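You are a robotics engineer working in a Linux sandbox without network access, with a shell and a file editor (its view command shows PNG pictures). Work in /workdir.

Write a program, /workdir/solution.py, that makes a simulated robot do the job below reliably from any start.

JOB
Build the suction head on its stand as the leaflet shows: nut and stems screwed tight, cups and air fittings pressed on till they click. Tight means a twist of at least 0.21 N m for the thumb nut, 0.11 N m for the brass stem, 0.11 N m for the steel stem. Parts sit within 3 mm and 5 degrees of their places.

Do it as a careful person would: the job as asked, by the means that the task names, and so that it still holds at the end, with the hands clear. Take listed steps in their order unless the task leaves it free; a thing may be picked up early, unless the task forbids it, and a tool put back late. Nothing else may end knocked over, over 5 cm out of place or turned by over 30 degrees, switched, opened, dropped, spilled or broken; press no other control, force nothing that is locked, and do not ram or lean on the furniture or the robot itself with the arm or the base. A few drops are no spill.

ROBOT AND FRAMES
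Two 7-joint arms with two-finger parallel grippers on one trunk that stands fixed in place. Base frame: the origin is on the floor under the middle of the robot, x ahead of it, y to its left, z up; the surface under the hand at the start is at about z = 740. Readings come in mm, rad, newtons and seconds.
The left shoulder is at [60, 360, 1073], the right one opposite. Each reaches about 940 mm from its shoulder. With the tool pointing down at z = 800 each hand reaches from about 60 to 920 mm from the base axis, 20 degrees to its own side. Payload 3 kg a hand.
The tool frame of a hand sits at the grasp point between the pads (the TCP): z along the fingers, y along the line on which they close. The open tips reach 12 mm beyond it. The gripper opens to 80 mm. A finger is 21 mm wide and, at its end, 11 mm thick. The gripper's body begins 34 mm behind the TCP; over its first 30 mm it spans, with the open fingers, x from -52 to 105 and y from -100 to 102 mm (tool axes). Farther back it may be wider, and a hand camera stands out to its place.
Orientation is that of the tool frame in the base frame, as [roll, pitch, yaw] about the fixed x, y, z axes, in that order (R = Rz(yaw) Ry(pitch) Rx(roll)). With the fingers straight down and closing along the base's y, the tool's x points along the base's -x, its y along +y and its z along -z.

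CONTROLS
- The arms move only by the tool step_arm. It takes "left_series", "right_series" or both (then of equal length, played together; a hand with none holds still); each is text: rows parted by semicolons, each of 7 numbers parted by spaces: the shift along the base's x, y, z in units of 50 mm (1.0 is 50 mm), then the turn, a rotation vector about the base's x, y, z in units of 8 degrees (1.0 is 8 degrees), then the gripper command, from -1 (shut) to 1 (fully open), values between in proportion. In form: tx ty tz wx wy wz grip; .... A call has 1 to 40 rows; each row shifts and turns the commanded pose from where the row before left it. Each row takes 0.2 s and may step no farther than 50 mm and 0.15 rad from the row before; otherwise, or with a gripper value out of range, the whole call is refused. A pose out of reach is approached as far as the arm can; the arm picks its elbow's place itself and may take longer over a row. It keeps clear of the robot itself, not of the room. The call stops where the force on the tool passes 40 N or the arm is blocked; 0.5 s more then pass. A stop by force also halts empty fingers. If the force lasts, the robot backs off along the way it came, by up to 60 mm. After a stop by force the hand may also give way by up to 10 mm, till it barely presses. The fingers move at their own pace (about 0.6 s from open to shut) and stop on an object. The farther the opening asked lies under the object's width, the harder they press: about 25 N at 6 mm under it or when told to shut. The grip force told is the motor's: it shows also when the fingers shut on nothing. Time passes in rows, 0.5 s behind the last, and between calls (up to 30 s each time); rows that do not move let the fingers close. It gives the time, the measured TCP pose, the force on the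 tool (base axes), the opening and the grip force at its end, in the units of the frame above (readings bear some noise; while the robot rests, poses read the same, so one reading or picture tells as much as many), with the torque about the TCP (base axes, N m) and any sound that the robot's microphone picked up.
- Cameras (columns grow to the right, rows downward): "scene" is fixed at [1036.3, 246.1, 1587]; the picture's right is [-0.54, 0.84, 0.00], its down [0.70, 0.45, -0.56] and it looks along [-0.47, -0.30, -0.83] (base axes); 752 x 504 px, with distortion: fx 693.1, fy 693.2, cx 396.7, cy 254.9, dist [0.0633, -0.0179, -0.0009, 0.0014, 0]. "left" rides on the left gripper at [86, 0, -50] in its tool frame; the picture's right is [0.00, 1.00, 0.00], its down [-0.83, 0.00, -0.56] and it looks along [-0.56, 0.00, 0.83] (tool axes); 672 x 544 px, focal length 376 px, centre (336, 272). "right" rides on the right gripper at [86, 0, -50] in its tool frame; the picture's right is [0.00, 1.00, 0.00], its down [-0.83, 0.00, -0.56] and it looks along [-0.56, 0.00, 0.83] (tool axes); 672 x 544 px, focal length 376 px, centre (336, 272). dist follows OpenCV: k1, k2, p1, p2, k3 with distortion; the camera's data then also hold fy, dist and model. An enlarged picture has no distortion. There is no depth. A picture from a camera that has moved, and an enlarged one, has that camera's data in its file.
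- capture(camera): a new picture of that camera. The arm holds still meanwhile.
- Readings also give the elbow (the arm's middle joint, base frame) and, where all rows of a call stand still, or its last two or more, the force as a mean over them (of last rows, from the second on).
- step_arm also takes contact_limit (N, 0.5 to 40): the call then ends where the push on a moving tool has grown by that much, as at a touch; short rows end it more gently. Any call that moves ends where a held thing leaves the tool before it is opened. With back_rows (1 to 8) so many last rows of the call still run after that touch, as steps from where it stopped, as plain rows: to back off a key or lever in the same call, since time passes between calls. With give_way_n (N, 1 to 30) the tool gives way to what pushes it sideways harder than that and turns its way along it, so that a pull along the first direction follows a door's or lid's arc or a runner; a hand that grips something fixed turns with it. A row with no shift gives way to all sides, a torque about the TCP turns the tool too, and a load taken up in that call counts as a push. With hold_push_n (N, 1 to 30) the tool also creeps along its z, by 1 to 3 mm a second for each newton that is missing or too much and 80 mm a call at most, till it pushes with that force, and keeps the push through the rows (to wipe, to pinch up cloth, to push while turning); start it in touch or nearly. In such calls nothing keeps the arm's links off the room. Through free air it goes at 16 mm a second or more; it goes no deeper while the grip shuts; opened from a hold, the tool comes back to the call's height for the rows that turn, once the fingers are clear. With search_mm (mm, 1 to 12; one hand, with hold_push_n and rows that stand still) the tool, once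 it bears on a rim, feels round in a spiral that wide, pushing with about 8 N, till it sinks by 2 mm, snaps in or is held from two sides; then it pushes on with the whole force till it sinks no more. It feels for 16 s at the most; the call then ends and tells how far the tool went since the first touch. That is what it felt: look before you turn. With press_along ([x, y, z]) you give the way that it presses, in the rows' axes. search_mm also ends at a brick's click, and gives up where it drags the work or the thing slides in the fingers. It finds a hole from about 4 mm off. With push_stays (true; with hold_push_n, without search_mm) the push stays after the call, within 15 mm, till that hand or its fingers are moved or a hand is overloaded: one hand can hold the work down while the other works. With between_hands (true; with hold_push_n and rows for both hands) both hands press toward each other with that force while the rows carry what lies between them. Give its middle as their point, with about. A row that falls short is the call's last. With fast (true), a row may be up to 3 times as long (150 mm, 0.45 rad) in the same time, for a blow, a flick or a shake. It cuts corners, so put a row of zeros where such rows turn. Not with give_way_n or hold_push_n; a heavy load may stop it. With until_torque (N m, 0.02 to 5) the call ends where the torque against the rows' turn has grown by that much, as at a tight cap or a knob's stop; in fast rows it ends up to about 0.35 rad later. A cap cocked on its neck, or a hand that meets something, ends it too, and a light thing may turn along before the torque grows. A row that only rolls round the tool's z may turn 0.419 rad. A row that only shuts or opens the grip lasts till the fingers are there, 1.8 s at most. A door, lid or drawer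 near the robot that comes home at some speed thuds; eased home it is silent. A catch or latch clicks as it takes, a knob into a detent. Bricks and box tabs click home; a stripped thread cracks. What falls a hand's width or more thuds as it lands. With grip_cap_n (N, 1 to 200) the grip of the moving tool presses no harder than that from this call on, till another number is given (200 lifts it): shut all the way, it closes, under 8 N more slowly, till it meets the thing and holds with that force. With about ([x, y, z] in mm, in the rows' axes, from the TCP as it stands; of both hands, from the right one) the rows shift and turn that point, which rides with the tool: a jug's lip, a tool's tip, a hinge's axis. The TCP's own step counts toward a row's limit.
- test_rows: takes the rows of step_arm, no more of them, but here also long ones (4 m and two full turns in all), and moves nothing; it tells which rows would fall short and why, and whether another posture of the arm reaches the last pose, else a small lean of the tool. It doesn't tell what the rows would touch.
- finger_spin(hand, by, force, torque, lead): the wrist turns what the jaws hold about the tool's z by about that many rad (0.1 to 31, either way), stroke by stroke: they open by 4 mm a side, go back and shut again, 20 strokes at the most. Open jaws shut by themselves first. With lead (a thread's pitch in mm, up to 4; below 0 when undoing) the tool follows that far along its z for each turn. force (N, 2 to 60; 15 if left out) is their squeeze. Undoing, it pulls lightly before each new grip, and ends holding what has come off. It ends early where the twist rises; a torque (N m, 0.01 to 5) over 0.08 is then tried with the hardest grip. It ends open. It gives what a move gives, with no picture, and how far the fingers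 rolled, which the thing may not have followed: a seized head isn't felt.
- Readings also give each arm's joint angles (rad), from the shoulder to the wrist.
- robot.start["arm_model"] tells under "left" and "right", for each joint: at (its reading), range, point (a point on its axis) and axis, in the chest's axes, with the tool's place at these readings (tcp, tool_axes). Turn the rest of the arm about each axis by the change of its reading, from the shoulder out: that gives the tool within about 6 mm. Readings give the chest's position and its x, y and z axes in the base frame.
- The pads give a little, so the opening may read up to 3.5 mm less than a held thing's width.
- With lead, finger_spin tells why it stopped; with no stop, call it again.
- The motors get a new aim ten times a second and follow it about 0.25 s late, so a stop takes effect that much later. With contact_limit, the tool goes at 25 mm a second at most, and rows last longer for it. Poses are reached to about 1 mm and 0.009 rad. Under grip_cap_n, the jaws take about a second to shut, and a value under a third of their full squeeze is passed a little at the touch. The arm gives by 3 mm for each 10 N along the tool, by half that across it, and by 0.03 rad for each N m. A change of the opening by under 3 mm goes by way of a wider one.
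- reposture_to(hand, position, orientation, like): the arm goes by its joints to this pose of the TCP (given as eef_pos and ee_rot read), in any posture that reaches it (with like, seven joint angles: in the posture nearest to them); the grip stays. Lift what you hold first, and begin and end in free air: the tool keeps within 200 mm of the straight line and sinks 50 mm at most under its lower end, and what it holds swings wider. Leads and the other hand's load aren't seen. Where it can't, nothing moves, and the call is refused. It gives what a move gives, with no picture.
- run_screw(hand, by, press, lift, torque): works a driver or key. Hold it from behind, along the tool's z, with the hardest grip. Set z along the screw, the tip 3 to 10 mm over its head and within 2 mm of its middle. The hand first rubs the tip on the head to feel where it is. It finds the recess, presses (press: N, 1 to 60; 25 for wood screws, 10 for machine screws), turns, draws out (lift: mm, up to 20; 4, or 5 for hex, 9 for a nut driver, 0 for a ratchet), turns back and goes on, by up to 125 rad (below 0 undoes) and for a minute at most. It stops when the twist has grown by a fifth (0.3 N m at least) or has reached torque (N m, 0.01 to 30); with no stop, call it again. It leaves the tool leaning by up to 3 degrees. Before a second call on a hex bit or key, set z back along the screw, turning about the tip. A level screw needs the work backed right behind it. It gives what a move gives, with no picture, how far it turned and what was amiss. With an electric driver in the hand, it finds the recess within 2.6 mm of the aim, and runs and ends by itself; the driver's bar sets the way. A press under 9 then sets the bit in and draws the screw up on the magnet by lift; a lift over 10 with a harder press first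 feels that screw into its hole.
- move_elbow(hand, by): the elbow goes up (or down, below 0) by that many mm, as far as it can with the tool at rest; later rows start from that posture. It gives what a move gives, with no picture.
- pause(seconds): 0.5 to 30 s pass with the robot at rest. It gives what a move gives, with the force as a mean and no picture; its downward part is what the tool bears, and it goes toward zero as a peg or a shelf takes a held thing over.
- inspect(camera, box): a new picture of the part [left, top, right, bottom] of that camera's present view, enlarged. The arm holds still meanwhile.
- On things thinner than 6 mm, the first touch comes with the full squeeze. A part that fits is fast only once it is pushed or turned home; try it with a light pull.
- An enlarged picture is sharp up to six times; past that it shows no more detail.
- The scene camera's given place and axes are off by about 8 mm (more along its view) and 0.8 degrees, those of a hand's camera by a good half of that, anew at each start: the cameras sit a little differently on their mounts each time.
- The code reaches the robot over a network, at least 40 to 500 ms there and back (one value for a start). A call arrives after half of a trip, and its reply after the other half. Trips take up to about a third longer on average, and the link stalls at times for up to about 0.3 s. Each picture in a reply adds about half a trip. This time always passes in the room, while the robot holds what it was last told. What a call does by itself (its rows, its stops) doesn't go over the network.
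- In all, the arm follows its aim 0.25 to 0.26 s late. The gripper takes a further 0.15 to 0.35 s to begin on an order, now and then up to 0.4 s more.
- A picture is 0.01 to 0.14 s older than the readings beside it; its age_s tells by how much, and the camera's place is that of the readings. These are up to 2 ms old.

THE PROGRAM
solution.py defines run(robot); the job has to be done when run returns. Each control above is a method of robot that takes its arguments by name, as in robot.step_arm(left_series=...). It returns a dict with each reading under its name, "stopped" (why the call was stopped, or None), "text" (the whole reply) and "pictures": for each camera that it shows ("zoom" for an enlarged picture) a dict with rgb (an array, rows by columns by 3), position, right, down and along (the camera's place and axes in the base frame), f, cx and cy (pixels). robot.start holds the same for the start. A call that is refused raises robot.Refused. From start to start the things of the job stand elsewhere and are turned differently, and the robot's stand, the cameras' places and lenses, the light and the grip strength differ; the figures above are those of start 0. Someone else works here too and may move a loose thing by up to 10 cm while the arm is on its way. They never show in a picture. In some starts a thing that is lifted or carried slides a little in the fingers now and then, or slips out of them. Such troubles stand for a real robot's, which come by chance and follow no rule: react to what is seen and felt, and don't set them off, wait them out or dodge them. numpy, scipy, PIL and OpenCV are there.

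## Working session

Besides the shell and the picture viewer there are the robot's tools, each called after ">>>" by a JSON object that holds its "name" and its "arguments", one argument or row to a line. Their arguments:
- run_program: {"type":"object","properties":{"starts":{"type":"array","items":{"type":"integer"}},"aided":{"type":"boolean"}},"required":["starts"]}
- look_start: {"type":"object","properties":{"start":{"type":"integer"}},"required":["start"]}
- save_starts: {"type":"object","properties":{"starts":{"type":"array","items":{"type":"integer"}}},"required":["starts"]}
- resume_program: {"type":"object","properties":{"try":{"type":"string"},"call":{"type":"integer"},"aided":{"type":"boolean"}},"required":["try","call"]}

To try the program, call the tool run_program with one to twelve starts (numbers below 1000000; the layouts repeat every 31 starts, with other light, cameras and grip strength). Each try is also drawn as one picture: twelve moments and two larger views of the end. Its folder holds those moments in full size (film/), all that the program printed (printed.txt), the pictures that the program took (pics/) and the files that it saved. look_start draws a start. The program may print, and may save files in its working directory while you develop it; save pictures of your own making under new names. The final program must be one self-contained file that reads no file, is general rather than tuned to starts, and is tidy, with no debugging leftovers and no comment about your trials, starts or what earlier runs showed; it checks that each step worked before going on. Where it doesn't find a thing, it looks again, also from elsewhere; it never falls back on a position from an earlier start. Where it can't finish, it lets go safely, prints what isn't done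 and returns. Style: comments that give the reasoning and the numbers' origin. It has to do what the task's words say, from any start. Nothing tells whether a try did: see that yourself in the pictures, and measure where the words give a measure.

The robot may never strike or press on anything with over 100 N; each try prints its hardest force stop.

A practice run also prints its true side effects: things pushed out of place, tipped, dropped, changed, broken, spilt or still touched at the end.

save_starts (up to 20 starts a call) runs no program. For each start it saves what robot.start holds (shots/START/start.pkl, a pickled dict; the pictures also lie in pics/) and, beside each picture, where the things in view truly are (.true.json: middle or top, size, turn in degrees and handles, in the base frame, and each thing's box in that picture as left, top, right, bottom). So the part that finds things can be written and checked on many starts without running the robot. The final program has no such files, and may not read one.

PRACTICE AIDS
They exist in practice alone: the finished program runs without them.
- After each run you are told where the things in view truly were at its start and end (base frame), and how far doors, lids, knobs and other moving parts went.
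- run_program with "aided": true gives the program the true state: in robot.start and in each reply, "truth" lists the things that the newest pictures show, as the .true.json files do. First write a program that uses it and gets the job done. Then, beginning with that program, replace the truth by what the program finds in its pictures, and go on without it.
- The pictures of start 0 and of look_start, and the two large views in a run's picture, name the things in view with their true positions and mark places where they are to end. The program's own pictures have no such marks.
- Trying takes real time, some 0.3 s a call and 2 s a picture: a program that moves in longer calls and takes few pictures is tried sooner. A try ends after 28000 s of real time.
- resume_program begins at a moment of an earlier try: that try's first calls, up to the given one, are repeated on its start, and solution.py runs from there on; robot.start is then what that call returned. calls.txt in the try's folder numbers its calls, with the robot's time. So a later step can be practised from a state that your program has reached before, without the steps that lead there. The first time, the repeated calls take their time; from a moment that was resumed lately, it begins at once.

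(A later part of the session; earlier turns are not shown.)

```bash
cd /workdir; cat src/50_space.py src/55_bench.py
```

```text
# ---------------------------------------------------------------------------
# Free space: how near a pose comes to things, and ways from one pose to another.
# ---------------------------------------------------------------------------

class Space:
    """What one arm has to keep clear of, as it is known now."""

    FAR = 30.0  # gaps are told up to this width
    LOW = 78.0  # this height clears any loose part (64 mm at most), also one that isn't where it was seen
    TRAVEL_GAP = 20.0  # over half a row's step, so that nothing is passed through between two rows

    def __init__(self, bench, arm, things=None, around=None):
        """The other arm counts as at home: it is sent there before this one moves."""
        self.arm, self.table, self.leaflet, self.stand = arm, bench.table, bench.leaflet, bench.stand
        self.cloud = np.concatenate([thing.cloud for thing in things or bench.things()])
        self.tops = np.concatenate([thing.cloud[::3] for thing in things or bench.things() if thing is not bench.leaflet])
        if around is not None:
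            self.cloud = self.cloud[np.linalg.norm(self.cloud[:, :2] - around[:2], axis=1) < 230]
        other = bench.other(arm)
        balls, radii, _ = other.joints.body(other.joints.solve(bench.home(other)))
        # The robot lets no arm come nearer than 120 mm to the other's shoulder.
        self.balls, self.radii = np.r_[balls, [other.joints.shoulder]], np.r_[radii, 120]

    def hand_gap(self, tool, width, most=FAR):
        hand = Hand(width)
        return min(hand.lowest(tool) - self.table, hand.gap(tool, self.cloud, most))

    def thing_gap(self, thing):
        return min(self.FAR, thing.gap(self.cloud), thing.cloud[:, 2].min() - self.table)

    def arm_gap(self, angles):
        centres, radii, count = self.arm.joints.body(angles)
        apart = np.linalg.norm(centres[:, None] - self.balls, axis=2) - radii[:, None] - self.radii
        wall = WALL - self.stand.pose.into(centres)[:, 1] - radii
        gaps = [apart.min(), wall.min()]
        for centre, radius, leaflet in zip(centres[:count], radii, self.leaflet.distance(centres[:count])):
            gaps += [leaflet - radius, centre[2] - radius - self.table]
            if centre[2] - radius < self.table + 170:  # the finished head is 143 mm high
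                gaps.append(np.linalg.norm(self.tops - centre, axis=1).min() - radius)
        return min(gaps)

    def arm_room(self, tool):
        """How far the arm keeps from the wall, the things on the bench and the other arm; below 0 if out of reach."""
        angles = self.arm.joints.solve(tool) if self.arm.joints.may_reach(tool) else None
        return -1.0 if angles is None else self.arm_gap(angles)

    def reaches(self, tool):
        return self.arm_room(tool) > 8

    def gap(self, tool):
        """For the hand as it is now, with its load."""
        gap = self.hand_gap(tool, max(self.arm.width, self.arm.order))
        return min(gap, self.thing_gap(Thing(self.arm.load.shape, tool @ self.arm.hold))) if self.arm.load else gap

    def allows(self, poses, onward=None):
        """Straight above its two ends a way may pass close to things. The elbow drifts along it,
        and has to end so that the arm has room at the onward pose too."""
        ends = [(end, min(6, self.gap(end) - 1)) for end in (self.arm.pose, poses[-1])]
        angles = self.arm.angles
        arm_gap = min(5, self.arm_gap(angles) - 1)
        for pose in poses:
            angles = self.arm.joints.solve(pose, angles)
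            need = min(gap + 0.3 * length((pose.p - end.p)[:2]) + 40 * length(turn_of(pose.R @ end.R.T)) for end, gap in ends)
            if angles is None or self.arm_gap(angles) < arm_gap or self.gap(pose) < min(need, self.TRAVEL_GAP):
                return False
        angles = self.arm.joints.solve(onward, angles) if onward else angles
        return not onward or angles is not None and self.arm_gap(angles) > 6

    def lowest(self, tool):
        """Height of the lowest point of the hand and its load above the table."""
        load = [(tool @ self.arm.hold).out(self.arm.load.shape.cloud)[:, 2].min()] if self.arm.load else []
        return min([Hand(self.arm.width).lowest(tool)] + load) - self.table

    def sagging(self, poses):
        """A load that slips should not fall far, so its way is let down wherever there is room."""
        poses, heights = [self.arm.pose] + poses, []
        for pose in poses:
            least = max(end.p[2] - 0.7 * length((end.p - pose.p)[:2]) for end in (poses[0], poses[-1]))
            while pose.p[2] - 10 > least and self.lowest(pose) - 10 > self.LOW and self.gap(pose.raised(-10)) > self.TRAVEL_GAP + 5:
                pose = pose.raised(-10)
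            heights.append(pose.p[2])
        # Rising by 30 mm, a row that goes 36 mm across stays under the 50 mm allowed.
        rows = np.arange(len(poses))
        heights = (np.array(heights) - 30 * np.abs(rows - rows[:, None])).max(1)
        sagging = [pose.raised(min(0.0, height - pose.p[2])) for pose, height in zip(poses, heights)][1:]
        return sagging if self.allows(sagging) else poses[1:]

    def route(self, goal, onward=None, step=36):
        """Up, across and down, as low as may be."""
        start = self.arm.pose
        for height in (0, self.LOW, 130, 175, 230, 300, 360):
            if height == 0 and length(goal.p[:2] - start.p[:2]) > 30:
                continue
            a, b = (end.raised(max(0.0, height - self.lowest(end))) for end in (start, goal))
            # The last choice is by a place in front of the shoulder, where the wrist is free to turn.
            detour = Pose([520, 130 * self.arm.side, max(a.p[2], b.p[2])], tool_axes(-0.6 * self.arm.side))
            for corners, long_way in (([a, b], False), ([a, b], True), ([a, detour, b], False)):
                legs = zip([start] + corners, corners + [goal])
                poses = [pose for c, d in legs if c is not d and (length(c.p - d.p) > 0.1 or c.R.tolist() != d.R.tolist())
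                         for pose in line(c, d, step, long_way and c is a and d is b)]
                if self.allows(poses or [goal], onward):
                    return self.sagging(poses) if poses and self.arm.load else poses
        return None


# ---------------------------------------------------------------------------
# The bench as it is known, and the looking that keeps it known.
# ---------------------------------------------------------------------------

class Bench:
    # Places and yaws from which a hand's camera, 20 degrees off the vertical, takes in the whole bench.
    # The fingertips then are 360 mm up, a hand's width over the leaflet.
    LOOKOUTS = [([400, -60, 460], 0.0), ([600, 230, 450], -1.57), ([800, -20, 450], -3.13)]

    def __init__(self, robot):
        self.arms = [Arm(robot, "left"), Arm(robot, "right")]
        self.working = self.arms[0]
        self.table = 740.0  # "about", by the task sheet; measured along with the stand
        self.stand = self.tray = self.leaflet = self.mat = None
        self.bare = np.zeros(Chart.GRID.shape[:2], bool)  # where the mat holds nothing but known things
        self.parts = parts_of_the_job()
        self.swing = 0.0  # pins and dowels have play, so the head can swing about its stud by a degree or two
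        self.blocked = []  # tool poses that were tried in vain

    # What is where.

    def other(self, arm):
        return self.arms[arm is self.arms[0]]

    def loose(self):
        return [part for part in self.parts if part.pose and not part.done and all(part is not arm.load for arm in self.arms)]

    def next_part(self):
        return next((part for part in self.parts if not part.done), None)

    def fixed(self):
        return [self.stand, self.tray, self.leaflet] + [part for part in self.parts if part.done]

    def things(self):
        return self.fixed() + self.loose()

    def near(self, thing, within=60):
        return [other for other in self.things() if other is not thing and other.gap(thing.cloud[::5]) < within]

    def seat(self, part):
        return self.stand.pose @ upright([0, 0, 0], self.swing) @ part.seat

    def swung(self, swing):
        self.swing = swing
        for part in self.parts:
            if part.done:
                part.pose = self.seat(part)

    def workplace(self):
        """The mat in front of the leaflet and beside its end near the robot, as far as a tipped hand reaches.
        Parts may overhang the mat's edge."""
        shoulders = np.min([np.linalg.norm((Chart.GRID - arm.joints.shoulder)[..., :2], axis=2) for arm in self.arms], axis=0)
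        along, behind, _ = np.moveaxis(self.leaflet.pose.into(Chart.GRID), 2, 0)
        beside = along * np.sign(self.leaflet.pose.into(np.zeros(3))[0]) > 215
        return (self.mat > -12) & (behind < np.where(beside, 130, 10)) & (shoulders < 940)

    def has_failed(self, tool):
        return any(length(tool.p - bad.p) < 12 and abs(tool.R[:, 1] @ bad.R[:, 1]) > 0.9 and tool.axis @ bad.axis > 0.98
                   for bad in self.blocked)

    def toll(self, arm):
        """What it costs a plan to change arms, to bring in one whose camera isn't checked, or one that found no way."""
        return 0.4 * (arm is not self.working) + 0.8 * (not arm.camera.known) + 0.7 * arm.failures

    def places(self, part, tilt=0.0, waiting=()):
        """Free places on the mat for a part, as (cost, pose), cheapest first. Good ones are near, well away from other
        things and from the mat's edge, in easy reach of a hand that points down, and a hand's width from parts that wait."""
        def clearance(blocked):
            return ndimage.distance_transform_edt(~blocked) * Chart.CELL

        free = clearance(footprint([thing for thing in self.things() if thing is not part]) | ~(self.bare & self.workplace()))
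        prices = 0.04 * np.maximum(0, 35 - free) + 0.03 * np.maximum(0, 55 - clearance(footprint([self.stand]))) \
            + 0.04 * np.maximum(0, 50 - self.mat) + 99 * (free < 10)
        if waiting:
            prices += 0.03 * np.maximum(0, 110 - clearance(footprint(waiting)))
        spots = Chart.GRID[::8, ::8][free[::8, ::8] > 14] + UP * self.table
        away = np.linalg.norm((spots - part.middle)[:, :2], axis=1)
        reach = np.min([self.toll(arm) + 0.02 * np.maximum(0, np.linalg.norm((spots - arm.joints.shoulder)[:, :2], axis=1) - 700)
                        for arm in self.arms], axis=0)
        places = []
        for yaw in np.arange(0, 6.2, np.pi / 4) if tilt else np.arange(0, part.period, np.pi / 4) if part.period else [0.0]:
            outline = part.resting(np.zeros(3), yaw, tilt).out(part.shape.cloud[::9])
            costs = prices[Chart.cells(spots[:, None] + outline)].max(1) + reach + 0.003 * away + 0.5 * (away < 25)
            for _ in range(3 if tilt or part.period else 8):
                if len(costs) and costs.min() < 99:
                    spot = spots[costs.argmin()]
                    places.append((costs.min(), part.resting(spot, yaw, tilt)))
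                    costs[np.linalg.norm(spots - spot, axis=1) < 45] = 99
        return sorted(places, key=lambda place: place[0])

    # Getting about.

    def home(self, arm):
        """High in front of the shoulder, out of the other arm's way. Any nearer, and the elbow would swing outward."""
        return Pose([540, 360 * arm.side, self.table + 500], tool_axes(0))

    def go(self, arm, goal, onward=None):
        """Brings a hand to a pose by a free way, with the other one at home."""
        self.go_home(self.other(arm))
        self.working = arm
        self.travel(arm, goal, onward)

    def go_over(self, arm, tool, way):
        """To the free end of the way to a tool pose. If the arm can't do that, the next plan avoids the pose."""
        try:
            self.go(arm, tool.shifted(way), tool)
        except NoWay:
            self.blocked.append(tool)
            arm.failures += 1
            raise

    def send(self, arm, tool, way, opening):
        """Brings an empty hand to its work; if that is its first, by way of checking its camera."""
        if not arm.camera.known:
            self.calibrate(arm, [])
        arm.order = opening
        self.go_over(arm, tool, way)

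    def go_home(self, arm):
        if length(arm.pose.p - self.home(arm).p) > 30:
            self.travel(arm, self.home(arm))

    def travel(self, arm, goal, onward=None):
        poses = Space(self, arm).route(goal, onward)
        if poses is None or (abs(arm.angles[2]) > 0.6 and arm.angles[1] > 0.3):
            # The elbow has drifted to one side; on top, it leaves the arm the most room.
            arm.call("move_elbow", hand=arm.name, by=100)
            note("elbow", arm.angles, poses is None, arm.stopped)
            poses = Space(self, arm).route(goal, onward)
        if poses is None and self.unwind(arm, goal):
            poses = Space(self, arm).route(goal, onward)
        if poses is None:
            raise NoWay(f"there is no free way for the {arm.name} hand")
        if not arm.follow(poses + [goal]):
            raise Setback(f"the {arm.name} hand was stopped on its way: {arm.stopped}")
        if length(arm.pose.p - goal.p) > 8:
            raise NoWay(f"the {arm.name} hand fell short")

    def unwind(self, arm, goal):
        """The joints drift as the tool turns. High in front of the shoulder there is room to take up
        the usual posture again, if possible with the tool turned as at the goal already."""
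        shoulder, space = arm.joints.shoulder * [1, 1, 0], Space(self, arm)
        toward = Pose(shoulder + 540 * level(bearing(goal.p - shoulder)) + UP * (self.table + 370), goal.R)
        for pose in (toward, Pose([540, 150 * arm.side, self.table + 400], tool_axes(-0.6 * arm.side))):
            poses = space.route(pose) if space.reaches(pose) else None
            if poses is not None and arm.follow(poses + [pose]):
                arm.call("reposture_to", hand=arm.name, position=pose.p.tolist(), like=arm.joints.solve(pose).tolist(),
                         orientation=Rotation.from_matrix(pose.R).as_euler("xyz").tolist())
                note("unwound", arm.angles, arm.pose.p, arm.stopped)
                return True
        return False

    # Looking.

    def lookouts(self, aside=0.0):
        return [staring(np.array(place) + [0, aside, self.table], 0, pitched(yaw, 0.25)) for place, yaw in self.LOOKOUTS]

    def first_look(self, aside):
        """Finds the fixtures and then the parts. Till then the hands stay above anything that a bench may hold."""
        (left, right), views = self.arms, []
        for arm in self.arms:
            arm.move(arm.pose.raised(max(0.0, self.table + 390 - arm.pose.p[2])), 40)
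        right.move(self.home(right), 45)
        for pose in self.lookouts(aside)[::-1 if aside > 0 else 1]:
            left.follow(line(left.pose, pose, 45) + [pose] * 2)
            views.append(left.panorama())
        if not (left.camera.balance(views) and self.find_fixtures(views)):
            raise Lost("the stand and the leaflet are nowhere to be seen")
        self.calibrate(left, views)
        self.survey(views, self.workplace())

    def find_fixtures(self, views):
        camera = views[0].camera
        camera.error = Pose()
        stand = find_stand(views, self.table)
        share = stand and fit_with_camera(stand, views, [15, 15, 4, 0, 0, 0.1], camera)
        note("stand", share)
        leaflet = find_leaflet(views, stand) if stand and share > 0.6 else None
        if leaflet is None:
            return False
        share = fit(leaflet, views, [15, 15, 0, 0, 0, 0.1], (16, 12, 8, 5, 3, 2))
        note("leaflet", share, leaflet.pose.p, leaflet.pose.yaw)
        # Its pale edges tell its place to about 3 mm, and a touch would move it: it counts as standing that much nearer.
        leaflet.pose = leaflet.pose @ Pose([0, -3, 0])
        self.stand, self.leaflet, self.tray = stand, leaflet, Thing(TRAY, stand.pose @ TRAY_ON_BENCH)
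        self.table = stand.pose.p[2]
        self.mat = mat_outline(views, self.table)
        return True

    def viewpoint(self, arm, point, distance, yaw, pitch, space):
        """A free pose from which the camera looks at a point, as near to the wish as can be; None if there is none."""
        for more, turned, tipped in sorted(itertools.product((0, 40, 90), np.arange(-3, 3.1, 0.3), (0, 0.3, -0.3, 0.6)),
                                           key=lambda c: c[0] / 80 + abs(c[1]) + 1.5 * abs(c[2])):
            pose = staring(point, distance + more, pitched(yaw + turned, pitch + tipped))
            if arm.joints.may_reach(pose) and space.lowest(pose) > 85 and space.hand_gap(pose, 80) > 20 \
                    and space.reaches(pose) and in_sight(point[None], (pose @ LENS).p, [self.leaflet])[0]:
                return pose
        return None

    def go_if_free(self, arm, pose):
        """One place to look from is as good as the next, so those without a way to them are left out."""
        arm.order = arm.order if arm.load else 80.0
        try:
            self.go(arm, pose)
        except NoWay:
            return False
        return True

    def calibrate(self, arm, views):
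        """The camera's mount is off by some mm. Seen from all round, the stand stays put only if that is allowed for."""
        seat, space = self.stand.pose.out([0, 0, SEAT_TOP]), Space(self, arm)
        ahead = bearing(seat - arm.joints.shoulder)
        first = arm is self.arms[0]
        for yaw, pitch in ((-3.0, 0.0), (-2.0, 0.7), (-1.0, 0.0), (0.2, 0.0), (1.4, 0.5)):
            pose = self.viewpoint(arm, seat, 170, ahead + yaw * arm.side, pitch, space)
            if pose and self.go_if_free(arm, pose):
                views = views + [arm.view(seat, 110)]
                if not first and len(views) < 4:
                    views.append(arm.view())
        if len(views) < 5 or not (first or arm.camera.balance(views[1:4:2])):
            raise Setback(f"the {arm.name} camera doesn't get to see the stand")
        freedom = [5, 5, 4, 0, 0, 0.02] if first else [0.5, 0.5, 0.3, 0, 0, 0.002]
        stand, others = Thing(STAND, self.stand.pose), self.near(self.stand)
        if not first:
            fit_with_camera(stand, views, freedom, arm.camera, others)
        share = fit(stand, views, freedom, (4, 3, 2, 1.5, 1, 0.7, 0.5, 0.4), others, [arm.camera])
        note("calibrated", arm.name, share, stand.pose.p, stand.pose.yaw, arm.camera.shift, arm.camera.error.p)
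        if share < 0.6:
            raise Setback(f"the {arm.name} camera's pictures of the stand don't agree")
        for part in self.loose():
            part.pose = part.pose.raised(stand.pose.p[2] - self.table)
        arm.camera.known, self.stand.pose, self.table = True, stand.pose, stand.pose.p[2]
        self.tray.pose = self.stand.pose @ TRAY_ON_BENCH

    def views_of(self, spot, distance, size):
        """Pictures of a place, so many mm across, from up to three sides; by the other arm if this one can't get there."""
        views = []
        for arm in sorted(self.arms, key=self.toll):
            ahead, space = bearing(spot - arm.joints.shoulder), Space(self, arm)
            for yaw in (-2.7, -1.0, 0.7)[::-1 if arm.angles[6] > -0.8 else 1]:
                pose = self.viewpoint(arm, spot, distance, ahead + yaw * arm.side, 0.15, space)
                if pose and not arm.camera.known:
                    self.calibrate(arm, [])
                if pose and self.go_if_free(arm, pose):
                    views.append(arm.view(spot, size))
            if views:
                break
        return views

    def stand_on_support(self, part):
        """A part that stands has its foot at the height of what is under it, which is known better than pictures tell."""
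        if part.pose.tilt < 0.01:
            plumb = part.pose.out(part.shape.middle * [1, 1, 0]) + UP * np.arange(5, -5, -0.1)[:, None]
            solid = np.min([plumb[:, 2] - self.table] + [thing.distance(plumb) for thing in self.near(part, 10)], axis=0) < 0.05
            if solid.any() and not solid[0]:
                part.pose = part.pose.raised(plumb[solid.argmax(), 2] - part.pose.p[2])

    def survey(self, views, region):
        """Forgets the parts in the region that are no longer where they were, and looks for all that are missing:
        the plain ones first, so that they are ruled out for the rest."""
        if not views:
            raise NoWay("no hand gets to where it could look")
        for part in self.loose():
            if region[Chart.cells(part.middle)] \
                    and best_match(part.shape, [part.pose], square(3, 1.5), views, 2, self.near(part))[0] < 0.65 * part.sure:
                note("gone", part.name)
                part.forget()
        for part in (self.parts[k] for k in (2, 0, 1, 4, 5, 8, 7, 9, 10, 6, 3)):
            if part.pose is None:
                score, pose = Finder(views, self.things(), self.table, region).search(part)
                note("search", part.name, score, pose and pose.p, pose and pose.tilt)
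                if score > 0.8 * part.sure:
                    part.pose = pose
                    self.stand_on_support(part)
        seen = Chart.layers(views, "mat", self.table).max(0)
        bare = ndimage.binary_closing((seen.filled(0) > 0.5) | footprint(self.things(), 8), iterations=3)
        self.bare = np.where(region & ~np.ma.getmaskarray(seen), bare, self.bare)

    def look_round(self, spot):
        """Someone may move a thing by 100 mm (task sheet); one that fell seldom gets farther."""
        spot = np.array([*spot[:2], self.table + 15])
        views = self.views_of(spot, 280, 320)
        if views:
            self.survey(views, self.workplace() & (np.linalg.norm((Chart.GRID - spot)[..., :2], axis=2) < 135))

    def look_all_over(self):
        arm = self.arms[0]
        self.survey([arm.panorama() for pose in self.lookouts() if self.go_if_free(arm, pose)], self.workplace())

    def find_at_seat(self, part, views):
        """Looks for a part on or in its seat, anywhere from home to just about to enter."""
        seat, others = self.seat(part), [other for other in self.fixed() if other is not part]
        poses = [seat @ upright([0, 0, 0], yaw) for yaw in (np.arange(0, np.pi, 0.2) if part.period == np.pi else [0.0])]
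        shifts = np.concatenate([square(3, 1.5) + UP * height for height in np.arange(0, part.entry + 2, 1.5)])
        thing = Thing(part.shape, best_match(part.shape, poses, shifts, views, 2, others)[1])
        share = fit(thing, views, [1.5, 1.5, 2, 0, 0, 0.05 * bool(part.period)], others=others)
        score = likeness(thing, NO_SHIFT, views, 1, others)[0]
        note("at seat?", part.name, thing.pose.p - seat.p, wrap(thing.pose.yaw - seat.yaw), share, score)
        return thing.pose if score > 0.7 * part.sure and share > 0.55 else None

    def at_seat(self, part):
        off = part.pose.p - self.seat(part).p
        return part.pose.tilt < 0.01 and length(off[:2]) < 5 and -3 < off[2] < part.entry + 3

    def seek(self, part):
        """Looks where it was last, then all over, then at one piece of the bench after the other from nearer by."""
        seated = Thing(part.shape, self.seat(part))
        if part.last_place is not None and length((part.last_place - seated.middle)[:2]) < 25:
            part.pose = self.find_at_seat(part, self.views_of(seated.middle, 190, 2.2 * part.shape.radius + 40))
        if part.last_place is not None and part.pose is None:
            self.look_round(part.last_place)
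        if part.pose is None:
            self.look_all_over()
        for spot in Chart.GRID[20::85, 20::85][ndimage.binary_dilation(self.workplace(), iterations=20)[20::85, 20::85]]:
            if part.pose is None:
                self.look_round(spot)
        if part.pose is None:
            raise Lost(f"the {part.name} is nowhere to be seen")

    def examine(self, part):
        """How a part lies that doesn't stand has to be measured from close by and from several sides."""
        views = self.views_of(part.middle, 170 + part.shape.radius, 2.2 * part.shape.radius + 40)
        others, before = self.near(part), part.pose
        part.pose = best_match(part.shape, [part.pose], square(6, 1.5), views, 2, others)[1]
        share = fit(part, views, [3, 3, 3, 0.2, 0.2, 0.2], (3, 2, 1.5, 1, 0.7, 0.5, 0.4), others)
        score = likeness(part, NO_SHIFT, views, 1, others)[0]
        note("examined", part.name, part.pose.p - before.p, before.tilt, part.pose.tilt, share, score)
        part.examined = True
        if score < 0.7 * part.sure:
            part.miss()
```

```bash
cd /workdir; cat src/60_grips.py; sed -n 18,48p src/25_parts.py
```

```text
# ---------------------------------------------------------------------------
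# Choosing a grip that is free both where the part is and where it is to go.
# ---------------------------------------------------------------------------

HOVER = 50.0  # so far above a grip the camera has the part near the middle of its picture


class Grip:
    """The tool's pose on a part that has spin 0, and the width between the pads."""

    def __init__(self, local, width, cost, along=0.0, thin=False):
        self.local, self.width, self.cost, self.along, self.thin = local, width, cost, along, thin
        self.endwise = abs(local.R[2, 1]) > 0.5

    def tool(self, pose, spin):
        return pose @ upright([self.along, 0, 0], spin) @ self.local

    def suits(self, part):
        """The pads meet the part before anything else of the hand does, and cover enough of it."""
        points = self.tool(Pose(), np.pi / 2 * (part.shape is FLANGE)).into(part.shape.cloud)
        touching = np.abs(np.abs(points[:, 1]) - self.width / 2) < 1.0
        held = points[touching & under_pads(points, 2.5), 1]
        return held.min(initial=0) < 0 < held.max(initial=0) and Hand(self.width + 4).gap(Pose(), points, 5) > 1


def under_pads(points, margin):
    return (np.abs(points[:, 0]) < 10.5 - margin) & (points[:, 2] > -5.5 + margin) & (points[:, 2] < 12 - margin)


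def band_grip(band, pitch, offset, cost):
    """The pads on one of a part's bands, the hand tipped about the closing line and set off to one side."""
    along, lowest, width = band
    tool, heights = Pose([offset, 0, 0], pitched(0, pitch)), np.arange(-20, 20, 0.1)
    tool = tool.raised(lowest - heights[under_pads(tool.into(heights[:, None] * UP), 0)].min(initial=20))
    if abs(pitch) < 1.2:
        # A tipped finger's corner must stay above what the part stands on.
        tool = tool.raised(max(0.0, 1.3 - Hand(0).lowest(tool, fingers_only=True)))
    return Grip(tool, width, cost, along, 0 < lowest < 2)


@functools.lru_cache(None)
def band_grips(part, pitches, offsets=(0, 3, -3, 6, -6, 8, -8, 9.5, -9.5, 11, -11)):
    """Cheapest first. Tipped with the camera's side up, the hand has more room and a steeper view than the other way."""
    grips = [band_grip(band, pitch, offset, 0.5 * rank + 2.5 * abs(pitch) + 0.3 * (pitch < 0) + 0.12 * abs(offset))
             for (rank, band), pitch, offset in itertools.product(enumerate(part.bands), pitches, offsets)
             if (band[1] < 0) == (abs(pitch) > np.pi / 2)]
    return sorted((grip for grip in grips if grip.suits(part)), key=lambda grip: grip.cost)


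@functools.lru_cache(None)
def end_grips(part):
    """A lying part between its two ends, for where there is no room beside it."""
    height = part.shape.cloud[:, 2].max()
    grips = [Grip(Pose([above, aside, height / 2], [[0, 0, -1], [-side, 0, 0], [0, side, 0]]), height, 3 + 0.12 * (above + abs(aside)))
             for above, aside, side in itertools.product((0, 3, 5, 7, 9), (0, 4, -4, 8, -8), (1, -1))]
    return sorted((grip for grip in grips if grip.suits(part)), key=lambda grip: grip.cost)


def mounting_grips(part):
    """What is screwed on has to lie along the tool's z. Between the cups only a hand tipped far over has room."""
    if part.twist:
        return band_grips(part, (0,), (0,))
    grips = band_grips(part, (0, 0.15, -0.15, 0.3, -0.3, 0.45) + (0.85, 0.95, 1.05, 1.15, 1.25) * (part.shape is FITTING))
    # A finger that came down on the tool arm would keep a fitting from going home.
    return [grip for grip in grips if part.shape is not FITTING or Hand(0).lowest(grip.local, True) > part.entry + 2.5]


def moving_grips(part):
    """To set a lying part up, the hand is tipped one way as it takes it and the other way as it sets it down."""
    if part.pose.tilt < 0.5:
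        return band_grips(part, (0, 0.15, -0.15, 0.3, -0.3, 0.45, -0.45, 0.6, 0.75, 0.9))
    grips = band_grips(part, tuple(side * pitch for pitch in np.arange(0.3, 2.9, 0.05) for side in (1, -1)))
    return grips + end_grips(part) if part.pose.lying else grips


# The hand at one end of a plan: turned by spin about the part's axis, and opened so far. The way is the shift
# from there to free air: it goes up, and then perhaps out to the side.
Stance = collections.namedtuple("Stance", "cost spin opening way")


class Plan:
    """Which arm takes a part with which grip, and how it stands at the part and at the goal."""

    def __init__(self, arm, grip, take, leave, goal, skew=0.0):
        self.arm, self.grip, self.take, self.leave, self.goal, self.skew = arm, grip, take, leave, goal, skew
        self.cost = grip.cost + take.cost + leave.cost

    def turned(self, pose):
        """The part's pose at a goal: it is turned about its axis by what the two stances differ."""
        return pose @ upright([0, 0, 0], self.leave.spin - self.take.spin)


def shifts_along(way):
    """The gap to what a part stands on is left aside by counting from 4 mm up."""
    up, out = way * UP, way * [1, 1, 0]
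    return [UP * height for height in (4, 15, 28) if height < way[2]] \
        + [up + out * share for share in ((0, 0.15, 0.3, 0.6, 1) if out.any() else (0,))]


class Planner:
    SPINS = np.arange(24) * np.pi / 12

    def __init__(self, bench, part, things=None):
        self.bench, self.part = bench, part
        self.things = [thing for thing in things or bench.things() if thing is not part]
        # The same questions come up again and again.
        self.space, self.room, self.best_stance = map(functools.lru_cache(None), (self.space, self.room, self.best_stance))
        # Where there is no room to grip a lying rod square, the fingers may turn it as they shut. A disc would turn away.
        skews = (0.3, -0.3, 0.5, -0.5) if part.pose.lying and part.shape in (BRASS_STEM, STEEL_STEM, FITTING) else ()
        self.skews = {part.pose: 0.0} | {part.skewed(skew): skew for skew in skews}
        self.screens = [thing for thing in self.things if thing.gap(part.cloud[::9]) < 70]

    def spins(self, grip, pose):
        """The tool arm is gripped across; a part that doesn't stand is gripped with the closing line level."""
        if self.part.shape is ARM:
            return [0.0, np.pi]
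        if abs(np.sin(pose.tilt)) < 0.25:
            return [] if grip.endwise else self.SPINS
        return bearing(pose.R[2]) + np.array([0, 0.3, -0.3, 0.6, -0.6] if grip.endwise else [0, np.pi])

    def space(self, arm, pose):
        return Space(self.bench, arm, self.things, pose.p)

    def ways(self, tool):
        """With their prices: straight up; or, for a hand tipped by over 45 degrees, just off the seat and then back."""
        yield 0.0, UP * max(HOVER, self.part.entry + 15)
        if tool.axis[2] > -0.7:
            yield 1.0, UP * (self.part.entry + 4) - 70 * unit(tool.axis * [1, 1, 0])

    def room(self, grip, pose, spin):
        """The stance with the most room for the hand and the part on their way; None where there is none."""
        space, tool, skew, found = self.space(self.bench.working, pose), grip.tool(pose, spin), self.skews.get(pose), []
        cloud = self.part.cloud if skew else pose.out(self.part.shape.cloud)
        for play, price in ((14, 0.6), (22, 0.3), (32, 0)) if skew else ((4, 1.5), (7, 0.6), (14, 0)):
            opening = min(grip.width + play, 80)
            if space.hand_gap(tool, opening, 2) < 1.0:
                break
            for toll, way in self.ways(tool):
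                shifts = shifts_along(way)
                gap = min(space.hand_gap(tool.shifted(shift), opening, 6) for shift in shifts)
                own = min(Hand(opening).gap(tool.shifted(shift), cloud, 3.5) for shift in [0 * UP] + shifts[:3])
                if gap > 1.2 and own > 1.5 and all(Thing(self.part.shape, pose.shifted(shift)).gap(space.cloud) > -1
                                                   for shift in shifts if shift[2] > self.part.entry + 3):
                    found.append(Stance(price + toll + 0.4 * max(0, 5 - min(gap, own + 2)), spin, opening, way))
                    break
        best = min(found, key=lambda stance: stance.cost, default=None)
        if best and skew is not None:
            # Before it is taken, the part is to be seen from the way's end.
            seen = in_sight(cloud[::len(cloud) // 20], (tool.shifted(best.way) @ LENS).p, self.screens).mean()
            best = best._replace(cost=best.cost + 4 * max(0.0, 0.8 - seen))
        return best

    def best_stance(self, arm, grip, pose, spins=None):
        """The best way for this arm to have the part there, at one of the spins or at any; None if there is none."""
        choices, best = [], None
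        for spin in spins or self.spins(grip, pose):
            tool = grip.tool(pose, spin)
            if tool.axis[2] < -0.3 and arm.joints.may_reach(tool) and not self.bench.has_failed(tool):
                # The middle of the wrist's range lies 0.78 rad to the inside of the arm's direction.
                aside = wrap(yaw_and_lean(tool.R)[0] - bearing(tool.p - arm.joints.shoulder) + 0.78 * arm.side)
                # The camera is best on the side of the tool arm's hub.
                blind = self.part.shape is ARM and abs(wrap(spin)) > 1
                choices.append((0.06 * aside ** 2 + 0.5 * (1 + tool.axis[2]) + 0.3 * blind, spin, tool))
        for cost, spin, tool in sorted(choices, key=lambda choice: choice[0]):
            space = self.space(arm, pose)
            stance = None if best and cost >= best.cost - 0.05 else self.room(grip, pose, spin)
            if stance and (not best or cost + stance.cost < best.cost):
                # The elbow may drift, so an arm that passes within 35 mm of things costs more.
                room = space.arm_room(tool)
                cost += stance.cost + 0.04 * max(0.0, 35 - room)
                if room > 8 and (not best or cost < best.cost) and space.reaches(tool.shifted(stance.way).raised(30)):
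                    best = stance._replace(cost=cost)
        return best

    def clears_table(self, grip, pose):
        """A quick first test, which holds for any place on the table."""
        tools = (grip.tool(pose, spin) for spin in self.spins(grip, pose)[:5])
        return any(tool.axis[2] < -0.3 and Hand(grip.width + 4).lowest(tool) > self.bench.table + 1 for tool in tools)

    def clearing(self, grips, start, goals):
        return [grip for grip in grips if goals and self.clears_table(grip, start) and self.clears_table(grip, goals[0][1])]

    def leading_on(self, places, grips, goals):
        """Those of the places from which the part can be brought on to one of the goals."""
        grips = self.clearing(grips, places[0][1], goals) if places else []
        return [(cost, place) for cost, place in places if grips and self.plan_from(place, grips, goals)]

    def can_hold(self, grips, pose, dearest=np.inf):
        stances = (self.best_stance(arm, grip, pose) for grip in grips for arm in self.bench.arms)
        return any(stance and stance.cost < dearest for stance in stances)

    def leave(self, arm, grip, spin, goals, dearest=np.inf):
        """The cheapest of the goals for a part held like that, as (stance, goal); None if there is none."""
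        best = None
        for cost, goal in goals:
            if cost < dearest - 0.2:
                # With holes to line up, the turn at the goal follows from the turn at the start.
                keyed = self.part.period and goal.tilt < 0.01
                stance = self.best_stance(arm, grip, goal, tuple(spin + np.arange(0, 6.2, self.part.period)) if keyed else None)
                if stance and cost + stance.cost < dearest:
                    dearest = cost + stance.cost
                    best = (stance._replace(cost=dearest), goal)
        return best

    def plan(self, grips, goals):
        """The cheapest plan to bring the part to one of the goals, given as (cost, pose); None if there is none."""
        grips = self.clearing(grips, self.part.pose, goals)
        for start, skew in self.skews.items() if grips else ():
            free = not skew or Thing(self.part.shape, start.raised(3)).gap(self.space(self.bench.working, start).cloud) > 0
            plan = self.plan_from(start, grips, goals) if free else None
            if plan:
                return plan
        return None

    def plan_from(self, start, grips, goals):
        best, least = None, min(cost for cost, _ in goals)
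        for grip, arm in itertools.product(grips, self.bench.arms):
            toll = self.bench.toll(arm)
            spare = best.cost - grip.cost - toll if best else np.inf
            # A single goal is the seat. There is least room there, so it is tried first.
            if spare < least + 0.3 or len(goals) == 1 and not self.part.period and not self.leave(arm, grip, 0, goals, spare):
                continue
            for spins in [(spin,) for spin in self.spins(grip, start)] if self.part.period else [None]:
                take = spare > least + 0.3 and self.best_stance(arm, grip, start, spins)
                leave = take and self.leave(arm, grip, take.spin, goals, spare - take.cost)
                if leave:
                    best = Plan(arm, grip, take._replace(cost=take.cost + toll), *leave, self.skews.get(start, 0.0))
                    spare = best.cost - grip.cost - toll
        return best


    # Where no grip is free, the shut fingers push the part over the mat to where one is.

    def pushed(self, point, push):
        """Where the part gets. Pushed off its middle, it turns too: its friction is spread over its whole face."""
        points = self.part.pose.out(self.part.shape.points)
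        centre, spread = points.mean(0), points[:, :2].var(0).sum()
        lever = np.cross(point - centre, unit(push))[2]
        share = spread / (spread + lever ** 2)
        return self.part.pose.turned(UP * share * length(push) * lever / spread, centre).shifted(push * share)

    def pusher(self, point, push):
        """An arm, and its pose 5 mm short of the part with the tips 3 mm over the table; None where there is no room."""
        hand, cloud = Hand(0), self.part.cloud
        for pitch, spin, arm in itertools.product((0, 0.3, -0.3, 0.6), np.arange(4) * np.pi / 2, sorted(self.bench.arms, key=self.bench.toll)):
            tool, space = Pose(point, pitched(bearing(push) + spin, pitch)), self.space(arm, self.part.pose)
            tool = tool.raised(cloud[:, 2].min() + 3 - hand.lowest(tool))
            while min(hand.gap(tool.raised(height), cloud, 6) for height in (0, 15, 30)) < 5:
                tool = tool.shifted(-unit(push))
            shifts = shifts_along(UP * HOVER) + [push * share for share in np.linspace(0, 1, 7)]
            if not self.bench.has_failed(tool) and all(space.hand_gap(tool.shifted(shift), 0, 3) > 2 for shift in shifts) \
                    and all(space.reaches(tool.shifted(shift)) for shift in (0 * UP, push, UP * 80)):
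                return arm, tool
        return None

    def shove(self):
        """The shortest push after which the part can be gripped, as (arm, tool, push, goal); None if there is none."""
        part, cloud = self.part, self.space(self.bench.working, self.part.pose).cloud
        centre, gap = part.pose.out(part.shape.points.mean(0)), min(5, part.gap(cloud) - 0.5)
        lines, alone = [(centre, level(angle)) for angle in self.SPINS], Planner(self.bench, part, self.bench.fixed())
        if part.shape is ARM:
            lines = [(centre + part.pose.R[:, 0] * along, part.pose.R[:, 1] * side) for along in (0, -30, -55, 30, 60) for side in (1, -1)]
        for distance, (point, way) in itertools.product((30, 45, 60, 80), lines):
            poses = [self.pushed(point, way * distance * share) for share in (0.2, 0.4, 0.6, 0.8, 1)]
            if all(Thing(part.shape, pose).gap(cloud) > gap for pose in poses) and self.bench.mat[Chart.cells(poses[-1].p)] > 25:
                pusher = self.pusher(point, way * (distance + 5))
                if pusher and alone.can_hold(moving_grips(part), poses[-2], 3.5):
                    return *pusher, way * (distance + 5), poses[-1]
        return None

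        self.twist, self.clicks = twist, clicks
        # Let go at less than this tilt, it drops onto its foot: 0.6 of the angle at which it would tip over.
        self.leeway = 0.6 * np.arctan2(np.abs(shape.cloud[shape.cloud[:, 2] < 0.1, 1]).max(), shape.middle[2])
        self.done = False
        self.clicked = False  # heard since it was last lifted
        self.doubted = False  # it has clicked, but then seemed to stand too high
        self.stuck = False  # no grip was found when it was to be set aside
        self.examined = False  # seen from close by and from several sides since it was last moved
        self.last_place = None  # where to look first once it is lost
        self.misses = []  # places where it was expected, and at which tilt, but not seen

    def forget(self):
        if self.pose:
            self.last_place, self.pose = self.middle, None
        self.done = self.examined = False

    def miss(self):
        self.misses.append((self.middle, self.pose.tilt))
        self.forget()

    def skewed(self, skew):
        """Its pose once fingers that shut at an angle to it have turned it where it lies."""
        return self.pose.turned(UP * skew, self.pose.out(UP * self.bands[0][1]))

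    def resting(self, spot, yaw, tilt=0.0):
        """Its pose with its middle over a spot and its lowest point at the spot's height."""
        axes = turn(UP * yaw) @ turn([0, tilt, 0])
        middle = axes @ self.shape.middle
        return Pose(spot - [middle[0], middle[1], (self.shape.cloud @ axes[2]).min()], axes)

    def poses(self, spot, tilts):
```

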